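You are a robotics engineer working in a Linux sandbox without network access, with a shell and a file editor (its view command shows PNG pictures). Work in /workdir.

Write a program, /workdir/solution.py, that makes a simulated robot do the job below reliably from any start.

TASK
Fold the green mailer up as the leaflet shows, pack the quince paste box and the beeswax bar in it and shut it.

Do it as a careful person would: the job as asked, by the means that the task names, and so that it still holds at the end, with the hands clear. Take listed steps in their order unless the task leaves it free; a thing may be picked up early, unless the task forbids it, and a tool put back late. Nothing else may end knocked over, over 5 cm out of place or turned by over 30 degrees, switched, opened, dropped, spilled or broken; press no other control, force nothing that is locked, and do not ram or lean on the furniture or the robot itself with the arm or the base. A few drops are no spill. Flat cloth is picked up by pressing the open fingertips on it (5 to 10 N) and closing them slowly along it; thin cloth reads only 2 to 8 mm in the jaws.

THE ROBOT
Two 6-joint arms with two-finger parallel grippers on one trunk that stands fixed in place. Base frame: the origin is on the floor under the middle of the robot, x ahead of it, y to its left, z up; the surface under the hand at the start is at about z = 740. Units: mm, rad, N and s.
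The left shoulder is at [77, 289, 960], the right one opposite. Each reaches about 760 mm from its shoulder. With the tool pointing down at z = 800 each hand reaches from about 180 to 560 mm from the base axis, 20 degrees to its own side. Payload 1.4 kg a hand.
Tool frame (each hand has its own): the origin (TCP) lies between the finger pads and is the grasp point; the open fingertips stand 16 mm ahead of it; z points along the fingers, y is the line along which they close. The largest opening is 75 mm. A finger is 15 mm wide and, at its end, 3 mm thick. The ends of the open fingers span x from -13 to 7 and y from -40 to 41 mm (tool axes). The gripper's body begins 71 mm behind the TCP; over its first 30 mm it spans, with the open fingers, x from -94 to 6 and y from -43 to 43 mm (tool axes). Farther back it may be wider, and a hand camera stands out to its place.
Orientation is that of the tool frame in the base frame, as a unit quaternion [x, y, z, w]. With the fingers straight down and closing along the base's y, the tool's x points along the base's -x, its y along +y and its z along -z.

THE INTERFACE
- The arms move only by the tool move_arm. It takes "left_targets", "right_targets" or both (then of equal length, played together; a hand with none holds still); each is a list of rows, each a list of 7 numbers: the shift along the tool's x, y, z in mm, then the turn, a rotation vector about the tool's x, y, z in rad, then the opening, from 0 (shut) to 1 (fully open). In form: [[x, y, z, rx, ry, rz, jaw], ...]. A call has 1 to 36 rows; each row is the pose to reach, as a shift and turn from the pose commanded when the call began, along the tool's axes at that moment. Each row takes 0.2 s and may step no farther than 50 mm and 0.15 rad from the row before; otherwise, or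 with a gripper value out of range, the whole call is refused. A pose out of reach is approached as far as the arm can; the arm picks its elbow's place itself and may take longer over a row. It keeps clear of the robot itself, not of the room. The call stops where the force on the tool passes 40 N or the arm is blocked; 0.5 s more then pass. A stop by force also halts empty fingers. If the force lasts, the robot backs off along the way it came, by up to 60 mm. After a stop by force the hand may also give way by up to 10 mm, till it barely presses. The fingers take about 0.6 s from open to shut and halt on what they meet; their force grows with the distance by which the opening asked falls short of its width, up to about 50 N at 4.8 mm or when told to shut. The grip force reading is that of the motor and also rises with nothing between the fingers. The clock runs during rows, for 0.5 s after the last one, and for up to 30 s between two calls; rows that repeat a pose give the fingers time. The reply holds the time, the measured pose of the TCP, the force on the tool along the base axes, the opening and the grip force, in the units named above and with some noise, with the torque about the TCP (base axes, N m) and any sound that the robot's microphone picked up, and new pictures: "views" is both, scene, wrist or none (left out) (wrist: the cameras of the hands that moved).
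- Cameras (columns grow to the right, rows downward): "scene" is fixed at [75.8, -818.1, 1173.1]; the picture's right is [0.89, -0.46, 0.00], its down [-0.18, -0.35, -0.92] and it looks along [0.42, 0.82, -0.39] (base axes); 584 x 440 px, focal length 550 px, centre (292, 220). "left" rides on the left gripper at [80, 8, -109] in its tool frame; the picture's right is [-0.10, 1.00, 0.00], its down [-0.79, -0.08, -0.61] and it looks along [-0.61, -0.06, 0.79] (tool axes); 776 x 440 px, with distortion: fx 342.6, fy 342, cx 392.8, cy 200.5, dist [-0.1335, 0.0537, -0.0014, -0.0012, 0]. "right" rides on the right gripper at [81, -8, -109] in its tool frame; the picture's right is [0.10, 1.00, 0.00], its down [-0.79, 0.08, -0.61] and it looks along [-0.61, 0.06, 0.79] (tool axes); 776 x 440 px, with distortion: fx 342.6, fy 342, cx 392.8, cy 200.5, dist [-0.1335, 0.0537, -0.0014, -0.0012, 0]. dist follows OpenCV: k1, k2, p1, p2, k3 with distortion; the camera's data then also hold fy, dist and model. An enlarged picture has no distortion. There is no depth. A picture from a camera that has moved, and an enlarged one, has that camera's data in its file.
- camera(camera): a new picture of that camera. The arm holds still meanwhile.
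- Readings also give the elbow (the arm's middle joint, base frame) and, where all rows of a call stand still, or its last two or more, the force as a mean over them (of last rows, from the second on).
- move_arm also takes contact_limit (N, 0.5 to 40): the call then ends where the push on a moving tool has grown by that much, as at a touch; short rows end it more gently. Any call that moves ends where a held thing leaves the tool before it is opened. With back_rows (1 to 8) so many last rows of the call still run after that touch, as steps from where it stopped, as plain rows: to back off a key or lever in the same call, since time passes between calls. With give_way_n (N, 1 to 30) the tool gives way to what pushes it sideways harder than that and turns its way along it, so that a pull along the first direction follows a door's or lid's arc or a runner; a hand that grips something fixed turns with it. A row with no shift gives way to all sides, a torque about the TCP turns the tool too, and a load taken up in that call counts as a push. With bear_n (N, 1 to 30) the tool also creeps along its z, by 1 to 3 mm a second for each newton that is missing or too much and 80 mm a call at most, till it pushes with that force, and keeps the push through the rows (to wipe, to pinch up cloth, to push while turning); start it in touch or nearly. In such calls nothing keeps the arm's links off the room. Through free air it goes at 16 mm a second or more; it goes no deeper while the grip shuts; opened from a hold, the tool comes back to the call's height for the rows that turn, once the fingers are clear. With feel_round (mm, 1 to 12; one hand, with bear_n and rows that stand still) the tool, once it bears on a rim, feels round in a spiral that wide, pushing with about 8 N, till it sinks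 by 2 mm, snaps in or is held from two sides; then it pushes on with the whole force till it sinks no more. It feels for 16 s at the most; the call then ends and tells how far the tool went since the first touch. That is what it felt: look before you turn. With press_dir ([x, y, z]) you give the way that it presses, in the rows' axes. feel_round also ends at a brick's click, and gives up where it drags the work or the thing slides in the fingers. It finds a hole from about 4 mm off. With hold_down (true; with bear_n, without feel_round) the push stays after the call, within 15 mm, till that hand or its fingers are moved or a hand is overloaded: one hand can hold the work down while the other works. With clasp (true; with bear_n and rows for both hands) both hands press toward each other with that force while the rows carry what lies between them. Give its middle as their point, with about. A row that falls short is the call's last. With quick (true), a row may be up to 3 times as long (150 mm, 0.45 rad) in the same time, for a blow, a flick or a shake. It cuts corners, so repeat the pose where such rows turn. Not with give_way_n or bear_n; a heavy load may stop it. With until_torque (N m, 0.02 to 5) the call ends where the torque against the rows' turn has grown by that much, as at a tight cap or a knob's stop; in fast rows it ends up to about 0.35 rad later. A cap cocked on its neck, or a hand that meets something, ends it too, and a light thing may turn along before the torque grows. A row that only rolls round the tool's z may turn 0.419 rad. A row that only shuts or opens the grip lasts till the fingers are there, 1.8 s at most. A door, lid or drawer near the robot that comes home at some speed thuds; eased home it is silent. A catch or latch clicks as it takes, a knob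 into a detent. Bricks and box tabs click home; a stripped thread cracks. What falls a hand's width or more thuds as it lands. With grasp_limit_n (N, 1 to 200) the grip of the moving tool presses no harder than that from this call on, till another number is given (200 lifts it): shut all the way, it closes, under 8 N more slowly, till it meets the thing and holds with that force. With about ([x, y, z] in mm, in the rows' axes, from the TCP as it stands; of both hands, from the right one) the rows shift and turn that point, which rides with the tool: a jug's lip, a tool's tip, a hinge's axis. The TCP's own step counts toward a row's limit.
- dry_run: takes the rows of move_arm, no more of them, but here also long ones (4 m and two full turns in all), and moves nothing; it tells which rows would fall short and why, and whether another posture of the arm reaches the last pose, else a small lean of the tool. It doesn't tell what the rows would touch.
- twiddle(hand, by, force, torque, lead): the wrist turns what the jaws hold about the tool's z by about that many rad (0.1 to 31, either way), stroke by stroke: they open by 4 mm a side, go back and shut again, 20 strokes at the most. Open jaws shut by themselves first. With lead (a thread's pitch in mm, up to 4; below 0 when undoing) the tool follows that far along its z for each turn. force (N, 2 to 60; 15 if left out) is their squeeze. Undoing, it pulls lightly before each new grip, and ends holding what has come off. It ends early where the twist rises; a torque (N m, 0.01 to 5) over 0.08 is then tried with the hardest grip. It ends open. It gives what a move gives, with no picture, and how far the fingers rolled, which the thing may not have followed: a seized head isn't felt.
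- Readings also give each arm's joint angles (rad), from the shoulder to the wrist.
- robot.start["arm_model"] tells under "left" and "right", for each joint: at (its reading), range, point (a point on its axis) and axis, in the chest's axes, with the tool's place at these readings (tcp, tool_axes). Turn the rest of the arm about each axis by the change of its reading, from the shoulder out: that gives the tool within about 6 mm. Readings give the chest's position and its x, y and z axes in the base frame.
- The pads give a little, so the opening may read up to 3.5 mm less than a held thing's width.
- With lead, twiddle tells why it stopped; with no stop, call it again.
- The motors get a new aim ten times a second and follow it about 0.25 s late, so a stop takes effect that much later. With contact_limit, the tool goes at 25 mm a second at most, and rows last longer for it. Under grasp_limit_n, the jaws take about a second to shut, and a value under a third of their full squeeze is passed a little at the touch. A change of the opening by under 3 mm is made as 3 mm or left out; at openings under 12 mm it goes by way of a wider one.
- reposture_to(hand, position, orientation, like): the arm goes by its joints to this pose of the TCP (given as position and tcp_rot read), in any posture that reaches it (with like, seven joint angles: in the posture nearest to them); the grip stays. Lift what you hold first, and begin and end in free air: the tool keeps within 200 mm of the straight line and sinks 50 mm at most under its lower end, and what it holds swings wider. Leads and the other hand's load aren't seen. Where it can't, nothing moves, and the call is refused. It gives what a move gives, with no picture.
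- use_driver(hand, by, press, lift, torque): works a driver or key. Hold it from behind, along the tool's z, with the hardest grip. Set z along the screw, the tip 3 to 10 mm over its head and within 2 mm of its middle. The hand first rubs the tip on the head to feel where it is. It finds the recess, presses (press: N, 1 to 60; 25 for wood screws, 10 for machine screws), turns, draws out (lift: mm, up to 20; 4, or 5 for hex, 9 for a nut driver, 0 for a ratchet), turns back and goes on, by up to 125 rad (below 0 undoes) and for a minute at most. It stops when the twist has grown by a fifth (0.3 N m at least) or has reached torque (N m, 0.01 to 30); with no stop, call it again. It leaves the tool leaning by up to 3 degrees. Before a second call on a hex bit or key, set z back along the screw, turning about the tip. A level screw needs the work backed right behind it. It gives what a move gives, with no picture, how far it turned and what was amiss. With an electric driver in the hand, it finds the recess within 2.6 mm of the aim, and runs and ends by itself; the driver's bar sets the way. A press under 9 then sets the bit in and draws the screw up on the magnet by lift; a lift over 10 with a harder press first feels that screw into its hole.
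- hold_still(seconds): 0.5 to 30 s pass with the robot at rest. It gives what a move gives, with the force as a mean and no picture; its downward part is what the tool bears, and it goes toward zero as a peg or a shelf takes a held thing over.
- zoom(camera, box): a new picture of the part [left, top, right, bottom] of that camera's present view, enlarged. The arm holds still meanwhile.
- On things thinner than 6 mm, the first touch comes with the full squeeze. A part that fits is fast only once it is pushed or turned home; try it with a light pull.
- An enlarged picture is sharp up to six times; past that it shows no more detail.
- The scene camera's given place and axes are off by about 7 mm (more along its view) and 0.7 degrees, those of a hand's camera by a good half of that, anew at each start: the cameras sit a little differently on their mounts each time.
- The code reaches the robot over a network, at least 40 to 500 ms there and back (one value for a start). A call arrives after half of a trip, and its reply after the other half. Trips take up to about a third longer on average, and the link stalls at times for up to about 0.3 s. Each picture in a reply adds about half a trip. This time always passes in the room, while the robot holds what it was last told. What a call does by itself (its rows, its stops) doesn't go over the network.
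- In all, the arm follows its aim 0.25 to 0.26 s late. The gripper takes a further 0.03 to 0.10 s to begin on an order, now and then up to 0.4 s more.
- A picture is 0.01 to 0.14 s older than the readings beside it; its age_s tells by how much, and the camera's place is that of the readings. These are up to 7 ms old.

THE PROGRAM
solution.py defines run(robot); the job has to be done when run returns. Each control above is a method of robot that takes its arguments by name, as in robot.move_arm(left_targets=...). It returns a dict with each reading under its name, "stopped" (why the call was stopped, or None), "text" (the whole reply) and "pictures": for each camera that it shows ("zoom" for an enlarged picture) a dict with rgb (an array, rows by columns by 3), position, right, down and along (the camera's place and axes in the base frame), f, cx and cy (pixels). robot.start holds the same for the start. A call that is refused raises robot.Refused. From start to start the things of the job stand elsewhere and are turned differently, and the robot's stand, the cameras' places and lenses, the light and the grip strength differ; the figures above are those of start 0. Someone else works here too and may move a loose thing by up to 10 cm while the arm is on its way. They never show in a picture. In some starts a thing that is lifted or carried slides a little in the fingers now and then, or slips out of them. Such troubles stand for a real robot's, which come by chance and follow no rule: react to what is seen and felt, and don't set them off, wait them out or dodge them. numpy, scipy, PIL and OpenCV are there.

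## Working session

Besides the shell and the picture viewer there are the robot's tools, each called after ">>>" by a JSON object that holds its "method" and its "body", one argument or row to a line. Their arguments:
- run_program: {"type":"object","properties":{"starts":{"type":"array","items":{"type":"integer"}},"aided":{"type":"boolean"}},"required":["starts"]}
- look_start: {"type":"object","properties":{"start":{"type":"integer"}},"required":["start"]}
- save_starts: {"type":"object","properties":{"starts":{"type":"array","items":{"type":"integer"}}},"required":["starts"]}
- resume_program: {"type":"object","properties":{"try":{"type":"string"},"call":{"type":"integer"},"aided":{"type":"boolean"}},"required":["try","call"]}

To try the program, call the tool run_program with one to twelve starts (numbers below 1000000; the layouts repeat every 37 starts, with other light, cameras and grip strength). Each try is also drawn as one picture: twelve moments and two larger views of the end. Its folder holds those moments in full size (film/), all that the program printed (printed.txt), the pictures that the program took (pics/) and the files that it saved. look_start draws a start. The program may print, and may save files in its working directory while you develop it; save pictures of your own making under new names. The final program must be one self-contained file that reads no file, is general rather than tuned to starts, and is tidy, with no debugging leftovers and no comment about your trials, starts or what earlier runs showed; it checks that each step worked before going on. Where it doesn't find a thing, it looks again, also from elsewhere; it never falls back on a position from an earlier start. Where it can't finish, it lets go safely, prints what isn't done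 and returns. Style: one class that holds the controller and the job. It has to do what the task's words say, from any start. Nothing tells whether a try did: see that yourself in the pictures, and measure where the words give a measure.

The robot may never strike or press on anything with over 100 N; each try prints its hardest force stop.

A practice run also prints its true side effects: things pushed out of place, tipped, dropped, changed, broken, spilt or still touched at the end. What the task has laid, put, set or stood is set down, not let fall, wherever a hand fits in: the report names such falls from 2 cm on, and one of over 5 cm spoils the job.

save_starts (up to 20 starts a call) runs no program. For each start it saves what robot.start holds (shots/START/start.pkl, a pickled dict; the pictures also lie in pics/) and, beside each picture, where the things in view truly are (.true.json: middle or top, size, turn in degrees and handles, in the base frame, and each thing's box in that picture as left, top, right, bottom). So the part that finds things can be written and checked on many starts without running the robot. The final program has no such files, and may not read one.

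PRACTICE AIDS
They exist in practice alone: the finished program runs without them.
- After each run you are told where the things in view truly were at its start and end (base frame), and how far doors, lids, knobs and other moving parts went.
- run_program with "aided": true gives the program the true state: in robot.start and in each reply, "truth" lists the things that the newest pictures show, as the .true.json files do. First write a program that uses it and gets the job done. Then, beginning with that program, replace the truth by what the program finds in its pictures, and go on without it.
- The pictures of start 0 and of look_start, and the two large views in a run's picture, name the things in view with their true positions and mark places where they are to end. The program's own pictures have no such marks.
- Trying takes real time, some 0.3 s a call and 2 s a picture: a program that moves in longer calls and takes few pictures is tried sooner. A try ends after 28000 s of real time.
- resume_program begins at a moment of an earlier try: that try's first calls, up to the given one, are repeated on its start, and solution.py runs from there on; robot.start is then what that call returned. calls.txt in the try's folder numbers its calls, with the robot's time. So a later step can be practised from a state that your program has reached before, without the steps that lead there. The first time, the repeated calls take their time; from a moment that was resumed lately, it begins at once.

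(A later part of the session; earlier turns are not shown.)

View /workdir/pics/m.png

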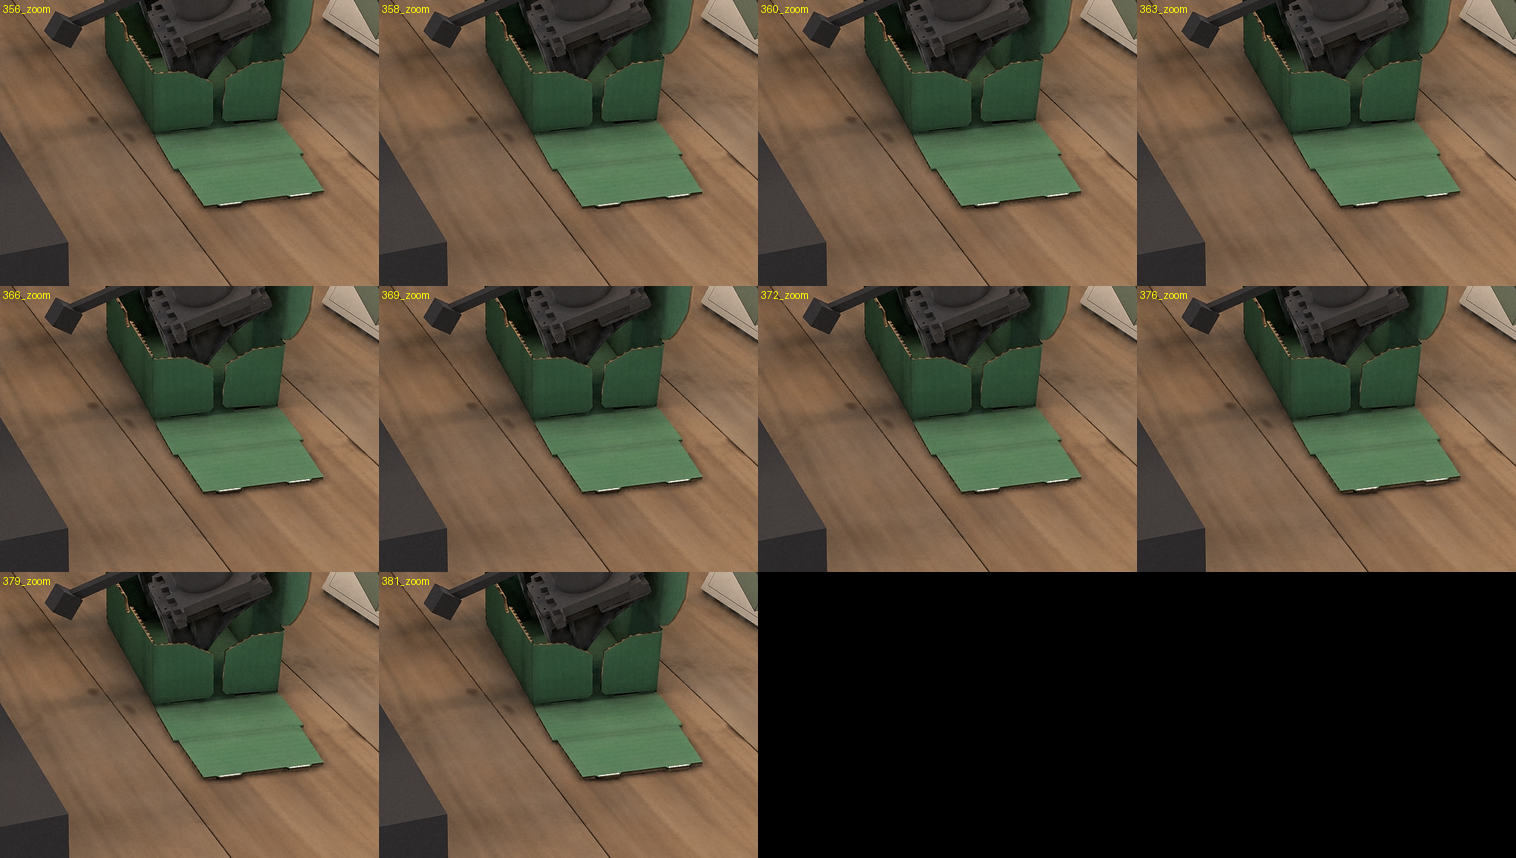

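```bash
cd /workdir; ls; wc -l job.py dev/watch.py; sed -n 1,420p job.py
```

```text
__pycache__
dev
job.py
pics
runs
shots
solution.py
start0
 1389 job.py
  114 dev/watch.py
 1503 total
"""Folds a one-piece card mailer with two arms, packs two goods in it and shuts it.

Lengths are in mm and angles in degrees. The mailer's frame lies under the middle of its base, with u along the
front wall and v toward the lid; s is the sign of u at one of its sides. A pose is (position, rotation, opening)."""
import cv2
import numpy as np
from scipy import ndimage
from scipy.spatial.transform import Rotation

HANDS = ("left", "right")
SIDE = {"left": 1, "right": -1}
X, Y, Z = np.eye(3)
TABLE = 740.0
CARD = 3.0
OPEN = 75.0
STIFFNESS = 4.0  # N/mm, of an arm along z
SAG = np.array([0, 2.0, 2.6, 8.6, 8.6, 0]) / 1000  # of each joint, per mm of lever
FLAW_SPREAD = np.array([1, 1.5, 2, 2.5, 2.5, 2.5, 0.6, 0.6, 4, 4, 4])
MOUNT_SPREAD = np.array([3.5, 3.5, 3.5, 0.35, 0.35, 0.35])

# The gripper's shape in the tool frame.
FINGER = np.array([(5.8, 14.9, -28.8), (5.8, 6.7, -6.8), (5.8, 2.9, 16.2), (4.3, 0, 17.2), (-7.5, 0, 14.2),
                   (-17.7, 0, 2.2), (-37, 0, -27.8), (-47.7, 0, -42.8)])
FINGER_ROOT = np.array([(7, 0, -62), (7, 31, -62), (-70, 0, -62), (-70, 31, -62)])
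BODY = np.array([(x, y, z) for x, wide, z in ((-94, 50, -62), (-3, 50, -62), (-94, 50, -100), (-30, 50, -100),
                                              (-74, 30, -230), (-14, 30, -230)) for y in (wide, -wide)], float)

# Each good's length, width, height and range of hue.
GOODS = {"quince paste box": (85.0, 48.0, 19.0, (13, 26)), "beeswax bar": (78.0, 42.0, 18.0, (33, 54))}

# One half of the flat mailer's outline, and one of the four slots in its base.
HALF = [(0, -124), (95, -124), (125, -119.5), (149.5, -106), (149.5, -60), (164, -60), (164, -56), (232, -53.5),
        (232, 53.5), (164, 56), (164, 60), (149.5, 60), (149.5, 106), (125, 119.5), (87, 125), (109, 134),
        (128.5, 150.5), (142, 174.5), (142, 212.5), (87, 231.5), (87, 238.5), (82.5, 238.5), (82.5, 279),
        (77, 291.5), (64.5, 297), (0, 297)]
OUTLINE = np.array(HALF + [(-u, v) for u, v in HALF[-2:0:-1]], float)
SLOT = [(89.2, 18.5), (89.2, 43), (93.8, 43), (93.8, 18.5)]
EARS = {1: "back ear", -1: "front ear"}


# ---------------------------------------------------------------- geometry

def unit(vector):
    return np.asarray(vector, float) / np.linalg.norm(vector)


def sin(degrees):
    return np.sin(np.radians(degrees))


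def cos(degrees):
    return np.cos(np.radians(degrees))


def tan(degrees):
    return np.tan(np.radians(degrees))


def wrap(degrees):
    return (degrees + 180) % 360 - 180


def spin(axis, degrees):
    return cv2.Rodrigues(np.radians(degrees) * np.asarray(axis, float))[0]


def frame(z, x):
    z = unit(z)
    x = unit(x - z * (x @ z))
    return np.column_stack([x, np.cross(z, x), z])


def tilted(ahead, tilt):
    """A tool that points down, its tips leading along `ahead` by the tilt and its camera behind them."""
    return frame(-Z + ahead * tan(tilt), -ahead)


def leaning(toward, lean, tilt):
    """A tool whose pads face along `toward`, its tips leading that way by `lean` and away from the robot by `tilt`."""
    across = np.cross(toward, Z)
    return spin(across, lean) @ tilted(across * np.sign(across[0]), tilt)


def tip_at(point, tool, jaw=0.0, facing=None):
    """The pose that puts the middle of the fingertips, or the tip of the pad that faces that way, on the point."""
    aside = 0 if facing is None else -np.sign(tool[:, 1] @ facing) * jaw / 2
    return np.asarray(point, float) - tool @ (0, aside, 16), tool, jaw


def along_line(corners, spacing):
    """Points along a line of corners, with the line's direction at each."""
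    found = []
    for a, b in zip(corners, corners[1:]):
        count = int(np.linalg.norm(b - a) // spacing)
        found += [(a + (b - a) * (i + 0.5) / count, unit(b - a)) for i in range(count)]
    return found


# ---------------------------------------------------------------- the arms

def linkage(hand, position, rotation):
    """The arm at this tool pose: a point on each joint's axis, the axes, and how far (rad) it stays from its limits."""
    z = rotation[:, 2]
    foot = np.array([60, 300 * SIDE[hand], 960.0])
    wrist = position - 166.7 * z - 43.8 * rotation[:, 0]
    out = unit((wrist - foot) * (1, 1, 0))
    across = np.array([-out[1], out[0], 0])
    pitch = np.arctan2(z @ out, z[2]) % (2 * np.pi)
    link = out * np.sin(pitch) + Z * np.cos(pitch)
    axis = out * np.cos(pitch) - Z * np.sin(pitch)
    yaw = np.arctan2(z @ across, link @ z)
    roll = np.arctan2(-axis @ rotation[:, 1], axis @ rotation[:, 0])
    shoulder, knuckle = foot + 20 * out, wrist - 74 * link
    r, h = (knuckle - shoulder) @ out, (knuckle - shoulder)[2]
    stretch = (r * r + h * h - 264 ** 2 - 252.2 ** 2) / (2 * 264 * 252.2)
    bend = np.arccos(np.clip(stretch, -1, 1))
    lift = np.arctan2(r, h) - np.arctan2(252.2 * np.sin(bend), 264 + 252.2 * np.cos(bend))
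    elbow = shoulder + 264 * (out * np.sin(lift) + Z * np.cos(lift))
    margin = min(bend - 0.2 - max(0, stretch - 1), 1.536 - abs(pitch - lift - bend - 0.24),
                 1.536 - abs(yaw), 2.059 - abs(roll))
    points = np.array([foot, shoulder, elbow, knuckle, wrist, wrist])
    return points, np.array([Z, across, across, across, axis, z]), margin


def slack(hand, position, rotation):
    """How far the arm stays from its limits and from the trunk at this pose; below 0 where it cannot get there."""
    camera, body = position + rotation @ (87, 0, -119), position + rotation @ (-40, 0, -82)
    trunk = min(max(camera[0] - 195, camera[2] - 885), max(body[0] - 235, body[2] - 900)) / 100
    return min(linkage(hand, position, rotation)[2], trunk)


def arm_error(hand, position, rotation, flaws):
    """The turn and the shift from the tool's pose as read to its true pose.

    The flaws are six joint offsets, two tilts of the arm's foot and that foot's shift; the joints also sag."""
    points, axes, _ = linkage(hand, position, rotation)
    sag = SAG * (np.cross(points[4] + 45 * rotation[:, 2] - points, -Z) * axes).sum(1)
    turns = np.vstack([axes, X, Y]) * np.radians(flaws[:8] + np.r_[sag, 0, 0])[:, None]
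    shift = np.cross(turns, position - points[[0, 1, 2, 3, 4, 5, 0, 0]]).sum(0) + flaws[8:]
    return cv2.Rodrigues(turns.sum(0))[0], shift


# ---------------------------------------------------------------- the mailer

def mailer_net():
    """The panels as they lie flat: name -> (parent, point on the crease, way out from the crease, corners)."""
    def mirrored(*half):
        return [*half, *((-u, v) for u, v in half[::-1])]

    panels = {"base": (None, None, None, mirrored((98.2, -59), (98.2, 59))),
              "front": ("base", (0, -59), -Y, mirrored((95, -59), (95, -124))),
              "back": ("base", (0, 59), Y, mirrored((95, 59), (95, 124))),
              "lid": ("back", (0, 124), Y, mirrored((87, 124), (87, 238.5))),
              "tuck": ("lid", (0, 238.5), Y, mirrored((82.5, 238.5), (82.5, 279), (77, 291.5), (64.5, 297)))}
    ear = [(95, 62), (149.5, 62), (149.5, 106), (125, 119.5), (95, 122)]
    for s in (1, -1):
        for name, parent, corners in (
                ("front ear", "front", [(u, -v) for u, v in ear]),
                ("back ear", "back", ear),
                ("wing", "lid", [(87, 125), (109, 134), (128.5, 150.5), (142, 174.5), (142, 212.5), (87, 231.5)]),
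                ("outer", "base", [(98.2, -60), (163.3, -60), (163.3, 60), (98.2, 60)]),
                ("rim", ("outer", s), [(163.3, -56), (170.2, -56), (170.2, 56), (163.3, 56)]),
                ("inner", ("rim", s), [(170.2, -55), (232, -53.5), (232, 53.5), (170.2, 55)])):
            panels[name, s] = (parent, (s * corners[0][0], 0), s * X, [(s * u, v) for u, v in corners])
    return panels


NET = mailer_net()
CREASES = [(name, parent, np.array([*at, CARD / 2]), np.cross(way, Z))
           for name, (parent, at, way, _) in NET.items() if parent]


def panel_borders():
    """Points along the flat panels' borders: panel numbers, points, outward normals, is a cut edge, is in a slot."""
    def on_crease(point, normal):
        return any(abs((point[:2] - at) @ way[:2]) < 0.5 and abs(normal @ way) > 0.99
                   and np.dot(corners, way[1::-1]).min() < point[:2] @ way[1::-1] < np.dot(corners, way[1::-1]).max()
                   for parent, at, way, corners in NET.values() if parent)

    loops = [(0, [(u * a, v * b) for u, v in SLOT], -1) for a in (1, -1) for b in (1, -1)]
    loops += [(number, corners, 1) for number, (*_, corners) in enumerate(NET.values())]
    found = []
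    for number, corners, sense in loops:
        corners = np.array([(*corner, 0) for corner in corners + corners[:1]], float)
        for point, direction in along_line(corners, 4.5):
            normal = np.cross(direction, Z)
            normal *= sense * np.sign(normal @ (point - corners.mean(0)))
            found.append((number, point, normal, not on_crease(point, normal), sense < 0))
    return tuple(map(np.array, zip(*found)))


PANEL, BORDER, OUTWARD, CUT, IN_SLOT = panel_borders()


def folded(place, angles):
    """Rotations and offsets of all panels in the base frame, for a mailer at (x, y, yaw) with these crease angles."""
    frames = {"base": (spin(Z, place[2]), np.array([*place[:2], TABLE]))}
    for name, parent, hinge, axis in CREASES:
        turn = spin(axis, angles.get(name, 0))
        rotation, offset = frames[parent]
        frames[name] = rotation @ turn, offset + rotation @ (hinge - turn @ hinge)
    return tuple(map(np.array, zip(*frames.values())))


def carried(frames, numbers, points):
    """Points given in the frames of these numbers, in the base frame."""
    return np.einsum("nij,nj->ni", frames[0][numbers], points) + frames[1][numbers]


def first_hit(panels, eye, points):
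    """How far toward each point (1: at the point) the line of sight meets card; infinite where it meets none."""
    nearest = np.full(len(points), np.inf)
    for rotation, offset, (*_, corners) in zip(*panels, NET.values()):
        origin, rays = (eye - offset) @ rotation, (points - eye) @ rotation
        t = (CARD * (origin[2] > CARD / 2) - origin[2]) / rays[:, 2]
        edges = np.roll(corners, -1, 0) - corners
        off = (origin + rays * t[:, None])[:, None, :2] - corners
        sides = edges[:, 0] * off[..., 1] - edges[:, 1] * off[..., 0]
        inside = (t > 0) & ((sides >= 0).all(1) | (sides <= 0).all(1))
        nearest[inside] = np.minimum(nearest, t)[inside]
    return nearest


# ---------------------------------------------------------------- pictures

def sight(picture):
    """A view: the picture, its camera's axes (right, down and along as columns), and what is green or wood in it."""
    axes = Rotation.from_matrix(np.column_stack([picture[k] for k in ("right", "down", "along")])).as_matrix()
    red, green, blue = cv2.split(cv2.GaussianBlur(np.ascontiguousarray(picture["rgb"]).astype("f"), (0, 0), 0.7))
    excess = green - 0.75 * red - 0.25 * blue
    return dict(picture, axes=axes, position=np.array(picture["position"], float), excess=excess,
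                green=np.clip((excess / (green + 8) - 0.08) / 0.14, 0, 1), wood=(red > 1.15 * blue + 5) & (excess < 0))


def corrected(view, mount, flaws=None):
    """The view of a hand's camera, put where that camera truly is."""
    position, axes = view["position"], view["axes"]
    if flaws is not None:
        turn, shift = arm_error(view["hand"], *view["tool"], flaws)
        position, axes = view["tool"][0] + shift + turn @ (position - view["tool"][0]), turn @ axes
    return dict(view, position=position + axes @ mount[:3], axes=axes @ spin(mount[3:], 1))


def project(view, points):
    """The pixels of base-frame points; NaN for points far outside the lens' field."""
    d = (points - view["position"]) @ view["axes"]
    x, y = d[..., 0] / d[..., 2], d[..., 1] / d[..., 2]
    r2 = x * x + y * y
    k1, k2, p1, p2, _ = view.get("dist", np.zeros(5))
    scale = np.where((d[..., 2] > 10) & (r2 < 6), 1 + k1 * r2 + k2 * r2 * r2, np.nan)
    x, y = x * scale + 2 * p1 * x * y + p2 * (r2 + 2 * x * x), y * scale + p1 * (r2 + 2 * y * y) + 2 * p2 * x * y
    return np.stack([view["cx"] + view["f"] * x, view["cy"] + view.get("fy", view["f"]) * y], -1)


def cast(view, pixels, height):
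    """Where the pixels' lines of sight meet the level that far over the table."""
    lens = np.array([[view["f"], 0, view["cx"]], [0, view.get("fy", view["f"]), view["cy"]], [0, 0, 1]])
    rays = cv2.undistortPoints(np.float32(pixels), lens, view.get("dist")).reshape(-1, 2)
    rays = np.insert(rays, 2, 1, axis=1) @ view["axes"].T
    drop = TABLE + height - view["position"][2]
    return np.float32(view["position"][:2] + rays[:, :2] * drop / np.minimum(rays[:, 2:], -0.01))


def sample(image, pixels):
    flat = np.nan_to_num(pixels, nan=-9).reshape(-1, 2)
    return ndimage.map_coordinates(image, flat.T[::-1], float, order=1, cval=np.nan).reshape(pixels.shape[:-1])


def fill_hull(image, pixels):
    pixels = pixels[np.isfinite(pixels[:, 0])]
    if len(pixels):
        cv2.fillConvexPoly(image, cv2.convexHull(np.int32(pixels * 8)), 1, shift=3)


def normals_at(view, points, directions):
    """The picture's normals of edges that run these ways, each to the edge's left."""
    tangent = project(view, points + directions) - project(view, points)
    return tangent[:, ::-1] * (1, -1) / np.linalg.norm(tangent, axis=1)[:, None]


def mailer_outline(view, panels):
    """The border points where green should end in this view: against the background, a slot or a brown cut edge."""
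    rotation, eye = panels[0][PANEL], view["position"]
    above = ((eye - panels[1][PANEL]) * rotation[:, :, 2]).sum(1) > CARD / 2
    flat = BORDER + Z * CARD * above[:, None]
    points = carried(panels, PANEL, flat)
    out = np.einsum("nij,nj->ni", rotation, OUTWARD)
    along = np.cross(out, rotation[:, :, 2]) * np.where(above, 1, -1)[:, None]
    aside = np.cross(along, points - eye)
    aside /= np.linalg.norm(aside, axis=1)[:, None]
    clear = np.isinf(first_hit(panels, eye, points + 2 * aside)) & np.isinf(first_hit(panels, eye, points + 6 * aside))
    brown = IN_SLOT | CUT & (((eye - points) * out).sum(1) > 0.4 * np.linalg.norm(eye - points, axis=1))
    seen = (first_hit(panels, eye, points - 2 * out) > 0.995) & ((aside * out).sum(1) > 0.1)
    normal = normals_at(view, points, along)
    keep = (clear | brown) & seen & np.isfinite(sample(view["green"], project(view, points)) + normal[:, 0])
    return PANEL[keep], flat[keep], normal[keep]


def finger_outline(view, tool):
    """Points on the open fingers' outline, where green should end when they hang over the mailer."""
    found = [found for s in (1, -1) for found in along_line((FINGER + Y * OPEN / 2)[::s] * (1, s, 1), 2.0)]
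    points, directions = map(np.array, zip(*found))
    numbers = np.zeros(len(points), int)
    return numbers, points, normals_at(view, carried(tool, numbers, points), directions @ tool[0][0].T)


def match(view, pixels, normals, reach):
    """Along each normal, the offset of the nearest clear step from green to something else; NaN where there is none."""
    steps = np.arange(-reach - 4, reach + 4.1)
    line = pixels[:, None] + normals[:, None] * steps[:, None]
    green, excess = sample(view["green"], line), sample(view["excess"], line)
    drop = np.nan_to_num((green[:, :-8] + green[:, 2:-6]) / 2 - np.minimum(green[:, 5:-3], green[:, 6:-2]))
    slope = np.nan_to_num(excess[:, 3:-5] - excess[:, 5:-3])
    steps = steps[4:-4]
    best = (drop + 0.1 * slope / (1 + slope.max(1, initial=0)[:, None]) - 0.3 * np.abs(steps) / reach).argmax(1)
    weight = np.maximum(slope, 1e-3) ** 2 * (np.abs(steps - steps[best][:, None]) < 3)
    return np.where(drop[np.arange(len(best)), best] > 0.45, (weight * steps).sum(1) / weight.sum(1), np.nan)


def fit_edges(model, outline, spread, reaches):
    """Robust Gauss-Newton on edges. `model` turns parameters, 0 give or take `spread`, into views and frames.

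    Gives the parameters and, for each view, which of its outline points lie on an edge."""
    x = np.zeros(len(spread))
    for reach in reaches:
        views, frames = model(x)
        picks = [outline(view, frames) for view in views]

        def pixels(x):
            views, frames = model(x)
            return [project(view, carried(frames, *pick[:2])) for view, pick in zip(views, picks)]

        here, normals = pixels(x), np.concatenate([pick[2] for pick in picks])
        matches = [match(view, at, pick[2], reach) for view, at, pick in zip(views, here, picks)]
        slopes = np.column_stack([((np.concatenate(pixels(x + d / 100)) - np.concatenate(here)) * normals).sum(1) * 100
                                  for d in np.diag(spread)])
        usable = np.isfinite(np.concatenate(matches) + slopes.sum(1))
        slopes, offsets = slopes[usable], np.concatenate(matches)[usable]
        step = np.zeros(len(x))
        for scale in (reach, reach / 2, reach / 4, reach / 4):
            weighted = slopes.T / (1 + ((offsets - slopes @ step) / scale) ** 2) / max(2.5, reach / 2) ** 2
            step = np.linalg.solve(weighted @ slopes + np.eye(len(x)), weighted @ offsets - x / spread)
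        x = x + step * spread
    return x, [np.abs(offsets) < 2.5 for offsets in matches]


def share(found):
    """The part of an outline that lies on edges; a short outline counts for less."""
    return found.sum() / max(len(found), 70)


def coverage(views, panels):
    """How well the mailer's silhouette covers what is green in these views and leaves out the rest."""
    points, total = carried(panels, PANEL, BORDER + Z * CARD / 2), 0
    for view in views:
        shape = np.zeros(view["votes"].shape, "u1")
        for pixels in np.split((project(view, points) - 1.5) / 4, np.flatnonzero(np.diff(PANEL)) + 1):
            fill_hull(shape, pixels)
        total += view["votes"][shape > 0].sum()
    return total


def fit_mailer(views, place, angles, free, doubted, stray):
    """Fit the place, good to about `stray`, and the free creases: by the silhouette first, then by the edges.

    A doubted crease is tried through its whole swing. Gives the share of the outline found, the place and the angles."""
    def panels(x):
        return folded(x[:3], {**angles, **dict(zip(free, x[3:]))})

    def score(x):
        return coverage(views, panels(x)) - 14 * np.minimum(np.abs(x - start) / spread, 3).sum()

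    rough = start = np.r_[place, [angles.get(name, 0) for name in free]]
    spread = np.r_[stray, stray, stray / 4, [9.0] * len(free)]
    for sweep, steps in enumerate(((0.5, 1, 1.7), (0.3, 0.8, 1.5), (0.15, 0.4, 0.9), (0.1, 0.3))):
        for name, way in zip([None] * 3 + free * (sweep > 0), np.diag(spread)):
            tried = np.arange(-17, 8) if sweep == 1 and name in doubted else np.r_[0, steps, np.negative(steps)]
            rough = max(rough + tried[:, None] * way, key=score)
    x, found = fit_edges(lambda x: (views, panels(rough + x)), mailer_outline,
                         np.r_[10, 10, 4, spread[3:]], (30, 20, 12, 6, 4, 4))
    return share(np.concatenate(found)), (rough + x)[:3], dict(zip(free, (rough + x)[3:]))


def search_blank(views):
    """The place (x, y, yaw) where the flat mailer best covers what is green and leaves out what is wood."""
    cell, half = 6.0, 48
    xs, ys = np.arange(-100, 950, cell), np.arange(-650, 650, cell)
    ground = np.stack([*np.meshgrid(xs, ys, indexing="ij"), np.full((len(xs), len(ys)), TABLE + CARD)], -1)
    green, wood = (sum(np.nan_to_num(sample(view[k].astype("f"), project(view, ground))) for view in views)
                   for k in ("green", "wood"))
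    green, wood = (np.float32(votes / (green + wood + 0.3)) for votes in (green, wood))
    best = (-np.inf,)
    for yaw in range(0, 360, 4):
        turn = spin(Z, yaw)[:2, :2]
        shape = np.zeros((2 * half + 1,) * 2, "f")
        cv2.fillPoly(shape, [np.int32(np.round((OUTLINE - (0, 70)) @ turn.T / cell + half)[:, ::-1])], 1)
        ring = cv2.dilate(shape, np.ones((7, 7))) - shape
        score = cv2.matchTemplate(green - wood, shape, cv2.TM_CCORR) - cv2.matchTemplate(green, ring, cv2.TM_CCORR)
        i, j = np.unravel_index(score.argmax(), score.shape)
        best = max(best, (score[i, j], *(np.array([xs[i + half], ys[j + half]]) - turn @ (0, 70)), wrap(yaw)))
    return np.array(best[1:])


def patches(view, name):
    """The pixels of each patch that has a good's colour."""
    low, high = GOODS[name][3]
    blurred = cv2.GaussianBlur(np.float32(view["rgb"]) / 255, (0, 0), 0.7)
    hue, rich, light = cv2.split(cv2.cvtColor(blurred, cv2.COLOR_RGB2HSV))
    own = np.uint8(ndimage.binary_opening((hue > low) & (hue < high) & (rich > 0.57) & (light > 0.1), np.ones((2, 2))))
    count, groups = cv2.connectedComponents(cv2.dilate(own, np.ones((9, 9))))
    return [pixels for group in range(1, count) if len(pixels := cv2.findNonZero(own * (groups == group))) >= 40]


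def spot_good(views, name, floor=0.0):
    """The patch whose footprint is nearest a good's size: (misfit in mm, middle, yaw), or None."""
    length, width, height, _ = GOODS[name]
    found = []
    for view in views:
        for pixels in patches(view, name):
            hulls = [cv2.convexHull(cast(view, cv2.convexHull(pixels), floor + z)) for z in (0, height)]
```

```bash
cd /workdir; sed -n 420,900p job.py
```

```text
            hulls = [cv2.convexHull(cast(view, cv2.convexHull(pixels), floor + z)) for z in (0, height)]
            area, foot = cv2.intersectConvexConvex(*hulls)
            if area > 0.3 * length * width:
                middle, size, yaw = cv2.minAreaRect(foot)
                misfit = abs(max(size) - length) + abs(min(size) - width)
                if misfit < 35 and 150 < middle[0] < 760 and abs(middle[1]) < 620:
                    found.append((misfit, np.array([*middle, TABLE + floor]), yaw + 90 * (size[0] < size[1])))
    return min(found, key=lambda good: good[0], default=None)


class Packer:
    """The controller and the job. A step that cannot be done raises RuntimeError."""

    def __init__(self, robot):
        self.robot = robot
        self.state = robot.start
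        self.flaws = {hand: np.zeros(len(FLAW_SPREAD)) for hand in HANDS}
        self.mount = {hand: np.zeros(len(MOUNT_SPREAD)) for hand in HANDS}
        self.aim = {hand: self.pose(hand) for hand in HANDS}
        self.jaw = {hand: min(OPEN, self.state[hand + "_opening"]) for hand in HANDS}
        self.pressing = {}
        self.anchor = {}
        self.clicks = 0
        self.place = self.home = self.centre = self.axes = self.U = self.V = None
        self.angles = {}
        self.parked = {}

    # ------------------------------------------------------------ moving

    def reading(self, hand):
        return (np.array(self.state[hand + "_position"], float),
                Rotation.from_quat(self.state[hand + "_tcp_rot"]).as_matrix())

    def pose(self, hand):
        """Where the tool truly is."""
        position, rotation = self.reading(hand)
        turn, shift = arm_error(hand, position, rotation, self.flaws[hand])
        return position + shift, turn @ rotation

    def as_read(self, hand, position, rotation):
        """What the arm reads when its tool truly is at this pose."""
        read = position, rotation
        for _ in range(2):
            turn, shift = arm_error(hand, *read, self.flaws[hand])
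            read = position - shift, turn.T @ rotation
        return read

    def tip(self, hand, facing=None, aimed=False):
        position, rotation = self.aim[hand] if aimed else self.pose(hand)
        return position - tip_at(np.zeros(3), rotation, self.jaw[hand], facing)[0]

    def opening(self, hand):
        return self.state[hand + "_opening"]

    def sync(self, *hands):
        """Count further moves from where these hands are."""
        for hand in hands:
            self.aim[hand] = self.pose(hand)

    def cut_up(self, ways, step):
        """Each hand's way as poses that are at most a step and a small turn apart; None keeps a value."""
        poses = {hand: [(*self.aim[hand], self.jaw[hand])] for hand in ways}
        for i in range(max(map(len, ways.values()))):
            legs, count = {}, 1
            for hand, way in ways.items():
                start, given = poses[hand][-1], (*way[min(i, len(way) - 1)], None, None)
                position, rotation, jaw = (old if new is None else new for old, new in zip(start, given))
                by, twist = position - start[0], Rotation.from_matrix(start[1].T @ rotation).as_rotvec(degrees=True)
                count = max(count, int(np.ceil(max(np.linalg.norm(by) / step, np.linalg.norm(twist) / 7.7))))
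                legs[hand] = start, by, twist, jaw
            for hand, (start, by, twist, jaw) in legs.items():
                poses[hand] += [(start[0] + by * t, start[1] @ spin(twist, t), jaw)
                                for t in np.arange(1, count + 1) / count]
        return {hand: way[1:] for hand, way in poses.items()}

    def play(self, poses, press, options):
        """One call of move_arm; tells whether it ran to its end."""
        for hand, way in poses.items():
            origin, axes = self.as_read(hand, *self.aim[hand])
            rows = []
            for position, rotation, jaw in way:
                position, rotation = self.as_read(hand, position, rotation)
                turn = Rotation.from_matrix(axes.T @ rotation).as_rotvec()
                rows.append(np.r_[(position - origin) @ axes, turn, np.clip(jaw / OPEN, 0, 1)].tolist())
            options[hand + "_targets"] = rows
            if "bear_n" in options:
                options["press_dir"] = (press @ axes).tolist()
        try:
            self.state = self.robot.move_arm(views="none", **options)
        except self.robot.Refused:
            return False
        self.clicks += self.state["text"].count("click")
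        for hand, way in poses.items():
            self.aim[hand], self.jaw[hand] = way[-1][:2], way[-1][2]
            self.pressing.pop(hand, None)
        if self.state["stopped"] or "out of reach" in self.state["text"]:
            self.sync(*poses)
            for hand in list(self.pressing) if self.state["stopped"] else ():
                self.sync(hand)
                self.lean_on(hand, *self.pressing[hand])
            return False
        for hand in poses if "bear_n" in options else ():
            crept = (self.aim[hand][0] - self.pose(hand)[0])[2] + options["bear_n"] / STIFFNESS
            self.aim[hand] = (self.aim[hand][0] - press * crept / press[2], self.aim[hand][1])
        return True

    def move(self, ways, step=40.0, press=-Z, **options):
        """Lead one or both hands through poses; with bear_n they press along `press` meanwhile."""
        poses = self.cut_up(ways, step)
        return all(self.play({hand: way[first:first + 36] for hand, way in poses.items()}, press, options)
                   for first in range(0, max(map(len, poses.values())), 36))

    def shift(self, hand, by, **options):
        return self.move({hand: [(self.aim[hand][0] + by,)]}, **options)

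    def stay(self, hands, rows, **options):
        return self.move({hand: [(None,)] * rows for hand in hands}, **options)

    def wait(self, seconds):
        self.state = self.robot.hold_still(seconds=seconds)

    def travel(self, goals, height):
        """Up to this height over the table, across and down to each hand's pose."""
        ways = {}
        for hand, (position, rotation, jaw) in goals.items():
            up, over = (np.r_[point[:2], max(point[2], TABLE + height)] for point in (self.aim[hand][0], position))
            ways[hand] = [(up,), (over, rotation, jaw), (position,), (position,), (position,)]
        self.move(ways, step=46)
        self.sync(*goals)

    def rest(self, *hands, height=140.0):
        self.travel({hand: (np.array([340, 330 * SIDE[hand], 900.0]), tilted(X, 10), OPEN) for hand in hands}, height)

    def withdraw(self, hand, by):
        self.sync(hand)
        self.shift(hand, -self.aim[hand][1][:, 2] * by, step=20)

    def release(self, hand, jaw, by):
        """Take the strain out of a gripping hand, open it this far and draw it back."""
        self.move({hand: [(self.pose(hand)[0], None, jaw)] * 3}, grasp_limit_n=200)
        self.withdraw(hand, by)

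    def unload(self, *hands, rise=50.0):
        """Take the sideways strain out of pressing hands, then lift them."""
        self.move({hand: [(np.r_[self.pose(hand)[0][:2], self.aim[hand][0][2]],), (self.pose(hand)[0] + Z * rise,)]
                   for hand in hands})
        self.sync(*hands)

    def land(self, hand, point, tool, jaw=0.0, facing=None, force=4.0, height=60.0):
        """Set a fingertip down on a point, by touch."""
        self.travel({hand: tip_at(point + Z * 30, tool, jaw, facing)}, height)
        self.move({hand: [tip_at(point + Z * 5, tool, jaw, facing)]})
        self.stay([hand], 5, bear_n=force)

    def lean_on(self, hand, force, way=None):
        """Press in stages, by default partly along the fingers, and leave the hand pressing."""
        way = unit(self.aim[hand][1][:, 2] - Z) if way is None else way
        self.pressing.pop(hand, None)
        for attempt in range(3):
            if all(self.stay([hand], 3, press=way, bear_n=part * force, hold_down=True) for part in (0.5, 0.85, 1)):
                self.pressing[hand] = force, way
                break
        self.anchor[hand] = self.tip(hand)

    def trace(self, hand, path, holder=None, facing=None, limit=40.0, step=20.0):
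        """Lead a fingertip through (point, tool, opening), making up for its arm's give and for the holder's drift."""
        for point, tool, jaw in path:
            lag = 1.1 * (self.tip(hand, facing, aimed=True) - self.tip(hand, facing))
            lag *= min(1, limit / max(np.linalg.norm(lag), 1))
            drift = (self.tip(holder) - self.anchor[holder]) * (1, 1, 0) if holder else 0
            self.move({hand: [tip_at(point + drift + lag, tool, jaw, facing)]}, step=step)

    # ------------------------------------------------------------ looking

    def put(self, place):
        """Take this (x, y, yaw) as the mailer's place."""
        self.place = np.array([*place[:2], wrap(place[2])])
        self.centre, self.axes = np.array([*place[:2], TABLE]), spin(Z, place[2])
        self.U, self.V = self.axes[:, 0], self.axes[:, 1]
        self.anchor = {hand: self.tip(hand) for hand in HANDS}

    def spot(self, u, v, z=0.0):
        return self.centre + self.axes @ (u, v, z)

    def local(self, point):
        return (point - self.centre) @ self.axes

    def height_of(self, panel, u, v):
        """How high over the table a point of the flat mailer now is."""
        return carried(folded(self.place, self.angles), [list(NET).index(panel)], [(u, v, 0)])[0, 2] - TABLE

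    def at_home(self, leeway=1.0):
        """Whether the mailer lies where both hands can work on it."""
        off = self.place - self.home
        return np.linalg.norm(off[:2]) < 18 * leeway and abs(wrap(off[2])) < 6 * leeway

    def snap(self, hand):
        """A new view from a hand's camera, with both hands' readings."""
        return dict(sight(self.robot.camera(camera=hand)["pictures"][hand]), hand=hand, tool=self.reading(hand),
                    grippers=[(h, self.reading(h), self.opening(h)) for h in HANDS])

    def true_view(self, view):
        return corrected(view, self.mount[view["hand"]], self.flaws[view["hand"]])

    def masked(self, view):
        """The view with the grippers blanked out, and with coarse votes for and against the mailer."""
        true, hidden = self.true_view(view), np.zeros(view["green"].shape, "u1")
        for hand, (position, rotation), jaw in view["grippers"]:
            turn, shift = arm_error(hand, position, rotation, self.flaws[hand])
            for s in (1, -1):
                finger = (np.vstack([FINGER[::-1], FINGER_ROOT]) + Y * jaw / 2) * (1, s, 1)
                for part in (finger[:7], np.vstack([finger[:2], finger[6:]]), BODY):
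                    fill_hull(hidden, project(true, position + shift + part @ (turn @ rotation).T))
        green = np.where(cv2.dilate(hidden, np.ones((7, 7))), np.nan, view["green"])
        votes = np.float32(np.nan_to_num(1.3 * green - 0.3 - 0.7 * view["wood"]))
        return dict(view, green=green, votes=cv2.resize(votes, None, fx=0.25, fy=0.25, interpolation=cv2.INTER_AREA))

    def view(self, hand):
        return self.true_view(self.masked(self.snap(hand)))

    def spread_out(self, x, y, apart, height, lean, tilt):
        """Hold both hands, open, at either side of a point."""
        self.travel({hand: tip_at((x, y + apart * SIDE[hand], TABLE + height), leaning(-Y * SIDE[hand], lean, tilt), OPEN)
                     for hand in HANDS}, 110)
        self.stay(HANDS, 1)

    def recognise(self, views, *doubted):
        """Update the mailer's place and creases from these views; tells whether it was recognised."""
        free = list(dict.fromkeys([name for name in ("front", "back", "lid") if name in self.angles] + list(doubted)))
        fit = fit_mailer(views, self.place, self.angles, free, doubted, 12)
        if fit[0] < 0.7:
            wide = fit_mailer(views, self.place, self.angles, free, doubted, 55)
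            fit = wide if wide[0] > fit[0] + 0.08 else fit
        if fit[0] > 0.5:
            self.put(fit[1])
            self.angles.update(fit[2])
        return fit[0] > 0.5

    def look(self, hands, *doubted):
        """Recognise the mailer from where these hands are, or else with the first of them drawn back for a moment."""
        views = [self.view(hand) for hand in hands]
        if self.recognise(views, *doubted):
            return True
        position, rotation = self.aim[hands[0]]
        self.move({hands[0]: [(position - rotation[:, 2] * 60,)] * 3})
        farther = self.view(hands[0])
        self.move({hands[0]: [(position,)] * 2})
        return self.recognise([farther] + views[1:], *doubted)

    def survey(self, *doubted):
        """Recognise the mailer with both hands clear of it; gives the views."""
        for nearer, apart, height, lean, tilt in ((75, 240, 150, 22, 0), (95, 200, 190, 12, -5), (50, 320, 120, 40, 0)):
            self.spread_out(max(self.centre[0] - nearer, 320), self.centre[1] / 2, apart, height, lean, tilt)
            views = [self.view(hand) for hand in HANDS]
            if self.recognise(views, *doubted):
                return views
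        raise RuntimeError("the mailer cannot be made out")

    def fit_arms(self, shots):
        """Fit the cameras' mounts to the fingers, then both arms' flaws to the flat mailer; gives the two worst shares."""
        fingers = []
        for hand in HANDS:
            own = [view for view in shots if view["hand"] == hand]
            view = dict(own[0], **{k: np.max([shot[k] for shot in own], 0) for k in ("green", "excess")})
            tool = view["tool"][1][None], view["tool"][0][None]
            self.mount[hand], found = fit_edges(lambda x: ([corrected(view, x)], tool), finger_outline,
                                                MOUNT_SPREAD, (30, 20, 10, 5, 4, 4))
            fingers.append(share(found[0]))
        self.flaws = {hand: np.zeros(len(FLAW_SPREAD)) for hand in HANDS}
        start = search_blank([self.true_view(view) for view in shots])
        views = [self.masked(view) for view in shots]

        def model(x):
            flaws = dict(zip(HANDS, x[3:].reshape(2, -1)))
            return [corrected(v, self.mount[v["hand"]], flaws[v["hand"]]) for v in views], folded(start + x[:3], {})

        x, found = fit_edges(model, mailer_outline, np.r_[20, 20, 6, FLAW_SPREAD, FLAW_SPREAD], (50, 40, 25, 15, 8, 4, 4))
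        self.flaws = dict(zip(HANDS, x[3:].reshape(2, -1)))
        self.put(start + x[:3])
        self.sync(*HANDS)
        return min(fingers), min((share(own) for own in found if len(own) > 70), default=0)

    def calibrate(self):
        """Find the flat mailer, and use it as a target to measure how far the cameras and arms are off their readings.

        Gives the views, and whether the mailer lay well enough under both hands."""
        for attempt in range(3):
            self.spread_out(315, 0, 140, 200, 0, -12)
            shots = [self.snap(hand) for hand in HANDS]
            self.put(search_blank(shots))
            middle = np.clip(self.spot(0, 60)[1], -100, 100)
            for x, *posture in ((400, 115, 125, 8, 8), (400, 130, 105, 48, 12), (425, 105, 135, 15, 26)):
                self.spread_out(x, middle, *posture)
                shots += [self.snap(hand) for hand in HANDS]
            fingers, mailer = self.fit_arms(shots)
            if mailer > 0.45:
                return [self.true_view(view) for view in shots], fingers > 0.65 and mailer > 0.6
        raise RuntimeError("the flat mailer cannot be made out")

    # ------------------------------------------------------------ the goods

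    def find_good(self, name, views=()):
        """A good's place and yaw: from these views, else from new ones along the table, else from the scene camera."""
        seen = spot_good(views, name)
        for x, apart, tilt in ((320, 330, -12), (380, 450, 0), (335, 220, 0), (300, 420, -20)):
            if not seen:
                self.spread_out(x, 0, apart, 190, 0, tilt)
                seen = spot_good([self.view(hand) for hand in HANDS], name)
        seen = seen or spot_good([sight(self.robot.camera(camera="scene")["pictures"]["scene"])], name)
        if not seen:
            raise RuntimeError(f"the {name} is nowhere to be seen")
        return seen[1:]

    @staticmethod
    def easiest_grip(hand, point, yaw, tilts):
        """The easiest grip across a good: its ease, the fingertips' place, the tool and the way the tool heads."""
        grips = []
        for ahead in (spin(Z, yaw)[:, 0], -spin(Z, yaw)[:, 0]):
            for tilt in tilts:
                for lean in (0, 7, -7):
                    tool = spin(ahead, lean) @ tilted(ahead, tilt)
                    grip = point + Z * (4 + 7 * sin(abs(tilt)) + 24 * sin(abs(lean))) - ahead * tilt / 4.5
                    room = min(slack(hand, tip_at(grip + Z * z, tool)[0], tool) for z in (0, 45))
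                    grips.append((min(room, 0.3) - abs(lean) / 50 - abs(tilt - 15) / 500, grip, tool, ahead))
        return max(grips, key=lambda grip: grip[0])

    def draw_in(self, hand, point, name):
        """Press on a good that lies too far out to be gripped, and slide it nearer."""
        out = unit((point - (60, 300 * SIDE[hand], 0)) * (1, 1, 0))
        self.land(hand, point + Z * (GOODS[name][2] + 4), tilted(out, 36), height=90)
        self.shift(hand, -out * 150, step=15, bear_n=5)
        self.unload(hand)

    def holds(self, hand, name):
        return abs(self.opening(hand) - GOODS[name][1] - 1) < 7

    def take(self, name, point, yaw, tilts):
        """Grip a good across its width and lift it a little; gives the hand, and the good's middle and heading before."""
        for attempt in range(8):
            hand = HANDS[int(point[1] < 0)]
            ease, grip, tool, ahead = self.easiest_grip(hand, point, yaw, tilts)
            seen = None
            if ease < -0.12:
                self.draw_in(hand, point, name)
            else:
                self.travel({hand: tip_at(grip + Z * 50, tool, OPEN)}, 110)
                seen = spot_good([self.view(hand)], name)
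            if not seen:
                point, yaw = self.find_good(name)
                continue
            shift, turn = seen[1] - point, wrap(2 * (seen[2] - yaw)) / 2
            misfit, point, yaw = seen
            if misfit > 10 + 2 * attempt or np.linalg.norm(shift) > 25 or abs(turn) > 15:
                continue
            self.trace(hand, [(grip + shift + Z * z, spin(Z, turn) @ tool, OPEN) for z in (32, 0)])
            self.move({hand: [(None, None, 0)]}, grasp_limit_n=20)
            self.shift(hand, Z * 16)
            if self.holds(hand, name):
                return hand, point, spin(Z, turn) @ ahead
            self.move({hand: [(self.aim[hand][0] - Z * 12,)] + [(None, None, OPEN)] * 3}, grasp_limit_n=200)
            self.withdraw(hand, 60)
        raise RuntimeError(f"the {name} cannot be gripped")

    def set_down(self, hand, name):
        """Lower a good till it stands, open the fingers and lift them; tells whether the good was still in them."""
        held = self.holds(hand, name)
        if held:
            self.stay([hand], 5, bear_n=3)
        self.move({hand: [(self.pose(hand)[0], None, GOODS[name][1] + 14)]}, grasp_limit_n=200)
        self.move({hand: [(self.aim[hand][0] + Z * 25,), (self.aim[hand][0] + Z * 70 - X * 15,)]})
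        self.sync(hand)
        return held

    def park(self, name, views):
        """Put a good out of the mailer's way, pointing away from the robot."""
        for attempt in range(4):
            hand, point, ahead = self.take(name, *self.find_good(name, views), (0, 10, 20, 30, 40, -10))
            taken = any(place[1] * SIDE[hand] > 0 for place, _ in self.parked.values())
            goal = np.array([self.home[0] + 70 - 110 * taken, 460 * SIDE[hand], TABLE])
            turn = spin(Z, -np.degrees(np.arctan2(ahead[1], ahead[0])))
            position, tool = self.aim[hand]
            position = goal + turn @ (position - point)
            self.move({hand: [(position + Z * 2, turn @ tool), (position - Z * 10,)]}, step=30)
            if self.set_down(hand, name):
                self.parked[name] = goal, 0.0
                return
            views = ()
        raise RuntimeError(f"the {name} keeps slipping")

    # ------------------------------------------------------------ placing the mailer

    def drag_way(self):
        """Places (middle, rotation) on the flat mailer's way home, which keep it from sweeping farther out."""
        def farthest(middle, yaw):
            return middle[0] + ((OUTLINE - (0, 55)) @ spin(Z, yaw)[0, :2]).max()

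        start, goal = self.spot(0, 55), np.r_[self.home[:2], TABLE] + spin(Z, self.home[2]) @ (0, 55, 0)
        turn = wrap(self.home[2] - self.place[2])
        limit = max(farthest(start, self.place[2]), farthest(goal, self.home[2])) + 5
        part = min(1.25, 55 / max(abs(turn), 1))
        way = []
        for t in np.linspace(0, part, 1 + int(max(abs(turn) * part / 5, np.linalg.norm(goal - start) * part / 15, 2))):
            middle, yaw = start + (goal - start) * t, self.place[2] + turn * t
            way.append((middle - X * max(0, farthest(middle, yaw) - limit - 60 * max(0, t - 1)), spin(Z, yaw)))
        return way

    def drag(self):
        """Slide the flat mailer homeward with both hands pressing on it, far apart and within their reach."""
        def inside(points):
            return np.array([cv2.pointPolygonTest(OUTLINE.astype("f"), (u, v), True) for u, v, _ in points])

        way = self.drag_way()
        grid = np.array([(u, v, CARD) for u in range(-210, 211, 15) for v in range(-100, 281, 15)
                         if not (70 < abs(u) < 112 and abs(v) < 60 or abs(u) > 80 and 45 < abs(v) < 77)], float)
        tracks = np.array([middle + (grid - (0, 55, 0)) @ rotation.T for middle, rotation in way])
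        slid = grid + 0.3 * (tracks[-1] - tracks[0]) @ way[len(way) // 2][1]
        tracks = tracks[:, (inside(grid) > 20) & (inside(slid) > 12)]
        too_near = np.maximum(0, np.clip(way[0][0][0] - 50, 325, 365) - tracks[..., 0].min(0))
        cost = [np.maximum(0, np.hypot(tracks[..., 0] - 60, tracks[..., 1] - 300 * SIDE[hand]).max(0) - 500) + 2 * too_near
                for hand in HANDS]
        gap = (tracks[:, :, None, 1] - tracks[:, None, :, 1]).min(0)
        total = cost[0][:, None] + cost[1] + np.maximum(0, 170 - gap) - 0.1 * np.minimum(gap, 260)
        paths = {hand: tracks[:, i] + Z * 4 for hand, i in zip(HANDS, np.unravel_index(total.argmin(), total.shape))}
        tool = tilted(X, 10)
        self.travel({hand: tip_at(path[0] + Z * 30, tool) for hand, path in paths.items()}, 70)
        self.move({hand: [tip_at(path[0], tool)] for hand, path in paths.items()})
        self.stay(HANDS, 5, bear_n=8)
        for hand, path in paths.items():
            path[:, 2] = self.tip(hand, aimed=True)[2]
            paths[hand] = [*path[1:], path[-1] + unit(path[-1] - path[-2]) * (32, 20, 0)]
        self.move({hand: [tip_at(point, tool) for point in path] for hand, path in paths.items()}, bear_n=8)
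        self.unload(*HANDS)

    def lay_out(self):
        """Bring the flat mailer home, with its lid to one side."""
        for attempt in range(8):
            self.spread_out(318 + 25 * (attempt % 2), np.clip(self.spot(0, 60)[1], -60, 60), 135, 195, 0, -11)
            views = [self.view(hand) for hand in HANDS]
            self.put(search_blank(views))
            if self.recognise(views):
                if self.at_home():
                    return
                self.drag()
        raise RuntimeError("the flat mailer cannot be slid into reach")

    def prepare(self):
        views, sure = self.calibrate()
        self.home = np.array([np.clip(self.spot(0, 60)[0], 365, 420), 0, 180 * (abs(self.place[2]) > 90)])
        for name in GOODS:
            self.park(name, views)
        self.lay_out()
        if not sure:
            self.calibrate()

    def lid_hand_first(self):
        """The hand on the lid's side of the mailer, and the other one."""
        return HANDS if self.V[1] > 0 else HANDS[::-1]

    def pinch_front(self, hand, height=120.0):
        """Take the front wall between the fingers, from the side if the tuck flap hangs over it; tells whether it is there."""
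        def grip(z, tilt):
            return self.spot(-SIDE[hand] * (23 + (z - 41) * tan(tilt)), -61, z), tilted(self.U * SIDE[hand], tilt), 50

        before, tilt = self.centre, 55 if self.angles["tuck"] > 30 else 10
        self.travel({hand: tip_at(*grip(90, max(tilt, 30)))}, height)
        self.look(HANDS[::SIDE[hand]])
        if np.linalg.norm(self.centre - before) < 20:
            self.trace(hand, [grip(z, tilt) for z in (72, 41)])
            self.move({hand: [(None, None, 0)]})
        return 1 < self.opening(hand) < 6

    def swing_home(self):
        """Carry the mailer home by its front wall, just clear of the table."""
        hand, other = self.lid_hand_first()
        over_lid = 280 if abs(self.V[1]) > 0.4 else 120
        self.rest(other, height=over_lid - 20)
        if self.pinch_front(hand, over_lid):
            by, turn = np.r_[self.home[:2], TABLE] - self.centre, wrap(self.home[2] - self.place[2])
            held, tool = self.tip(hand) - self.centre, self.pose(hand)[1]
            self.trace(hand, [(self.centre + by * t * t - X * 15 * sin(180 * t) + spin(Z, turn * t) @ held + Z * 3 * (t < 1),
                               spin(Z, turn * t) @ tool, 0) for t in (0.05, 0.3, 0.55, 0.8, 0.98, 1)], step=25)
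```

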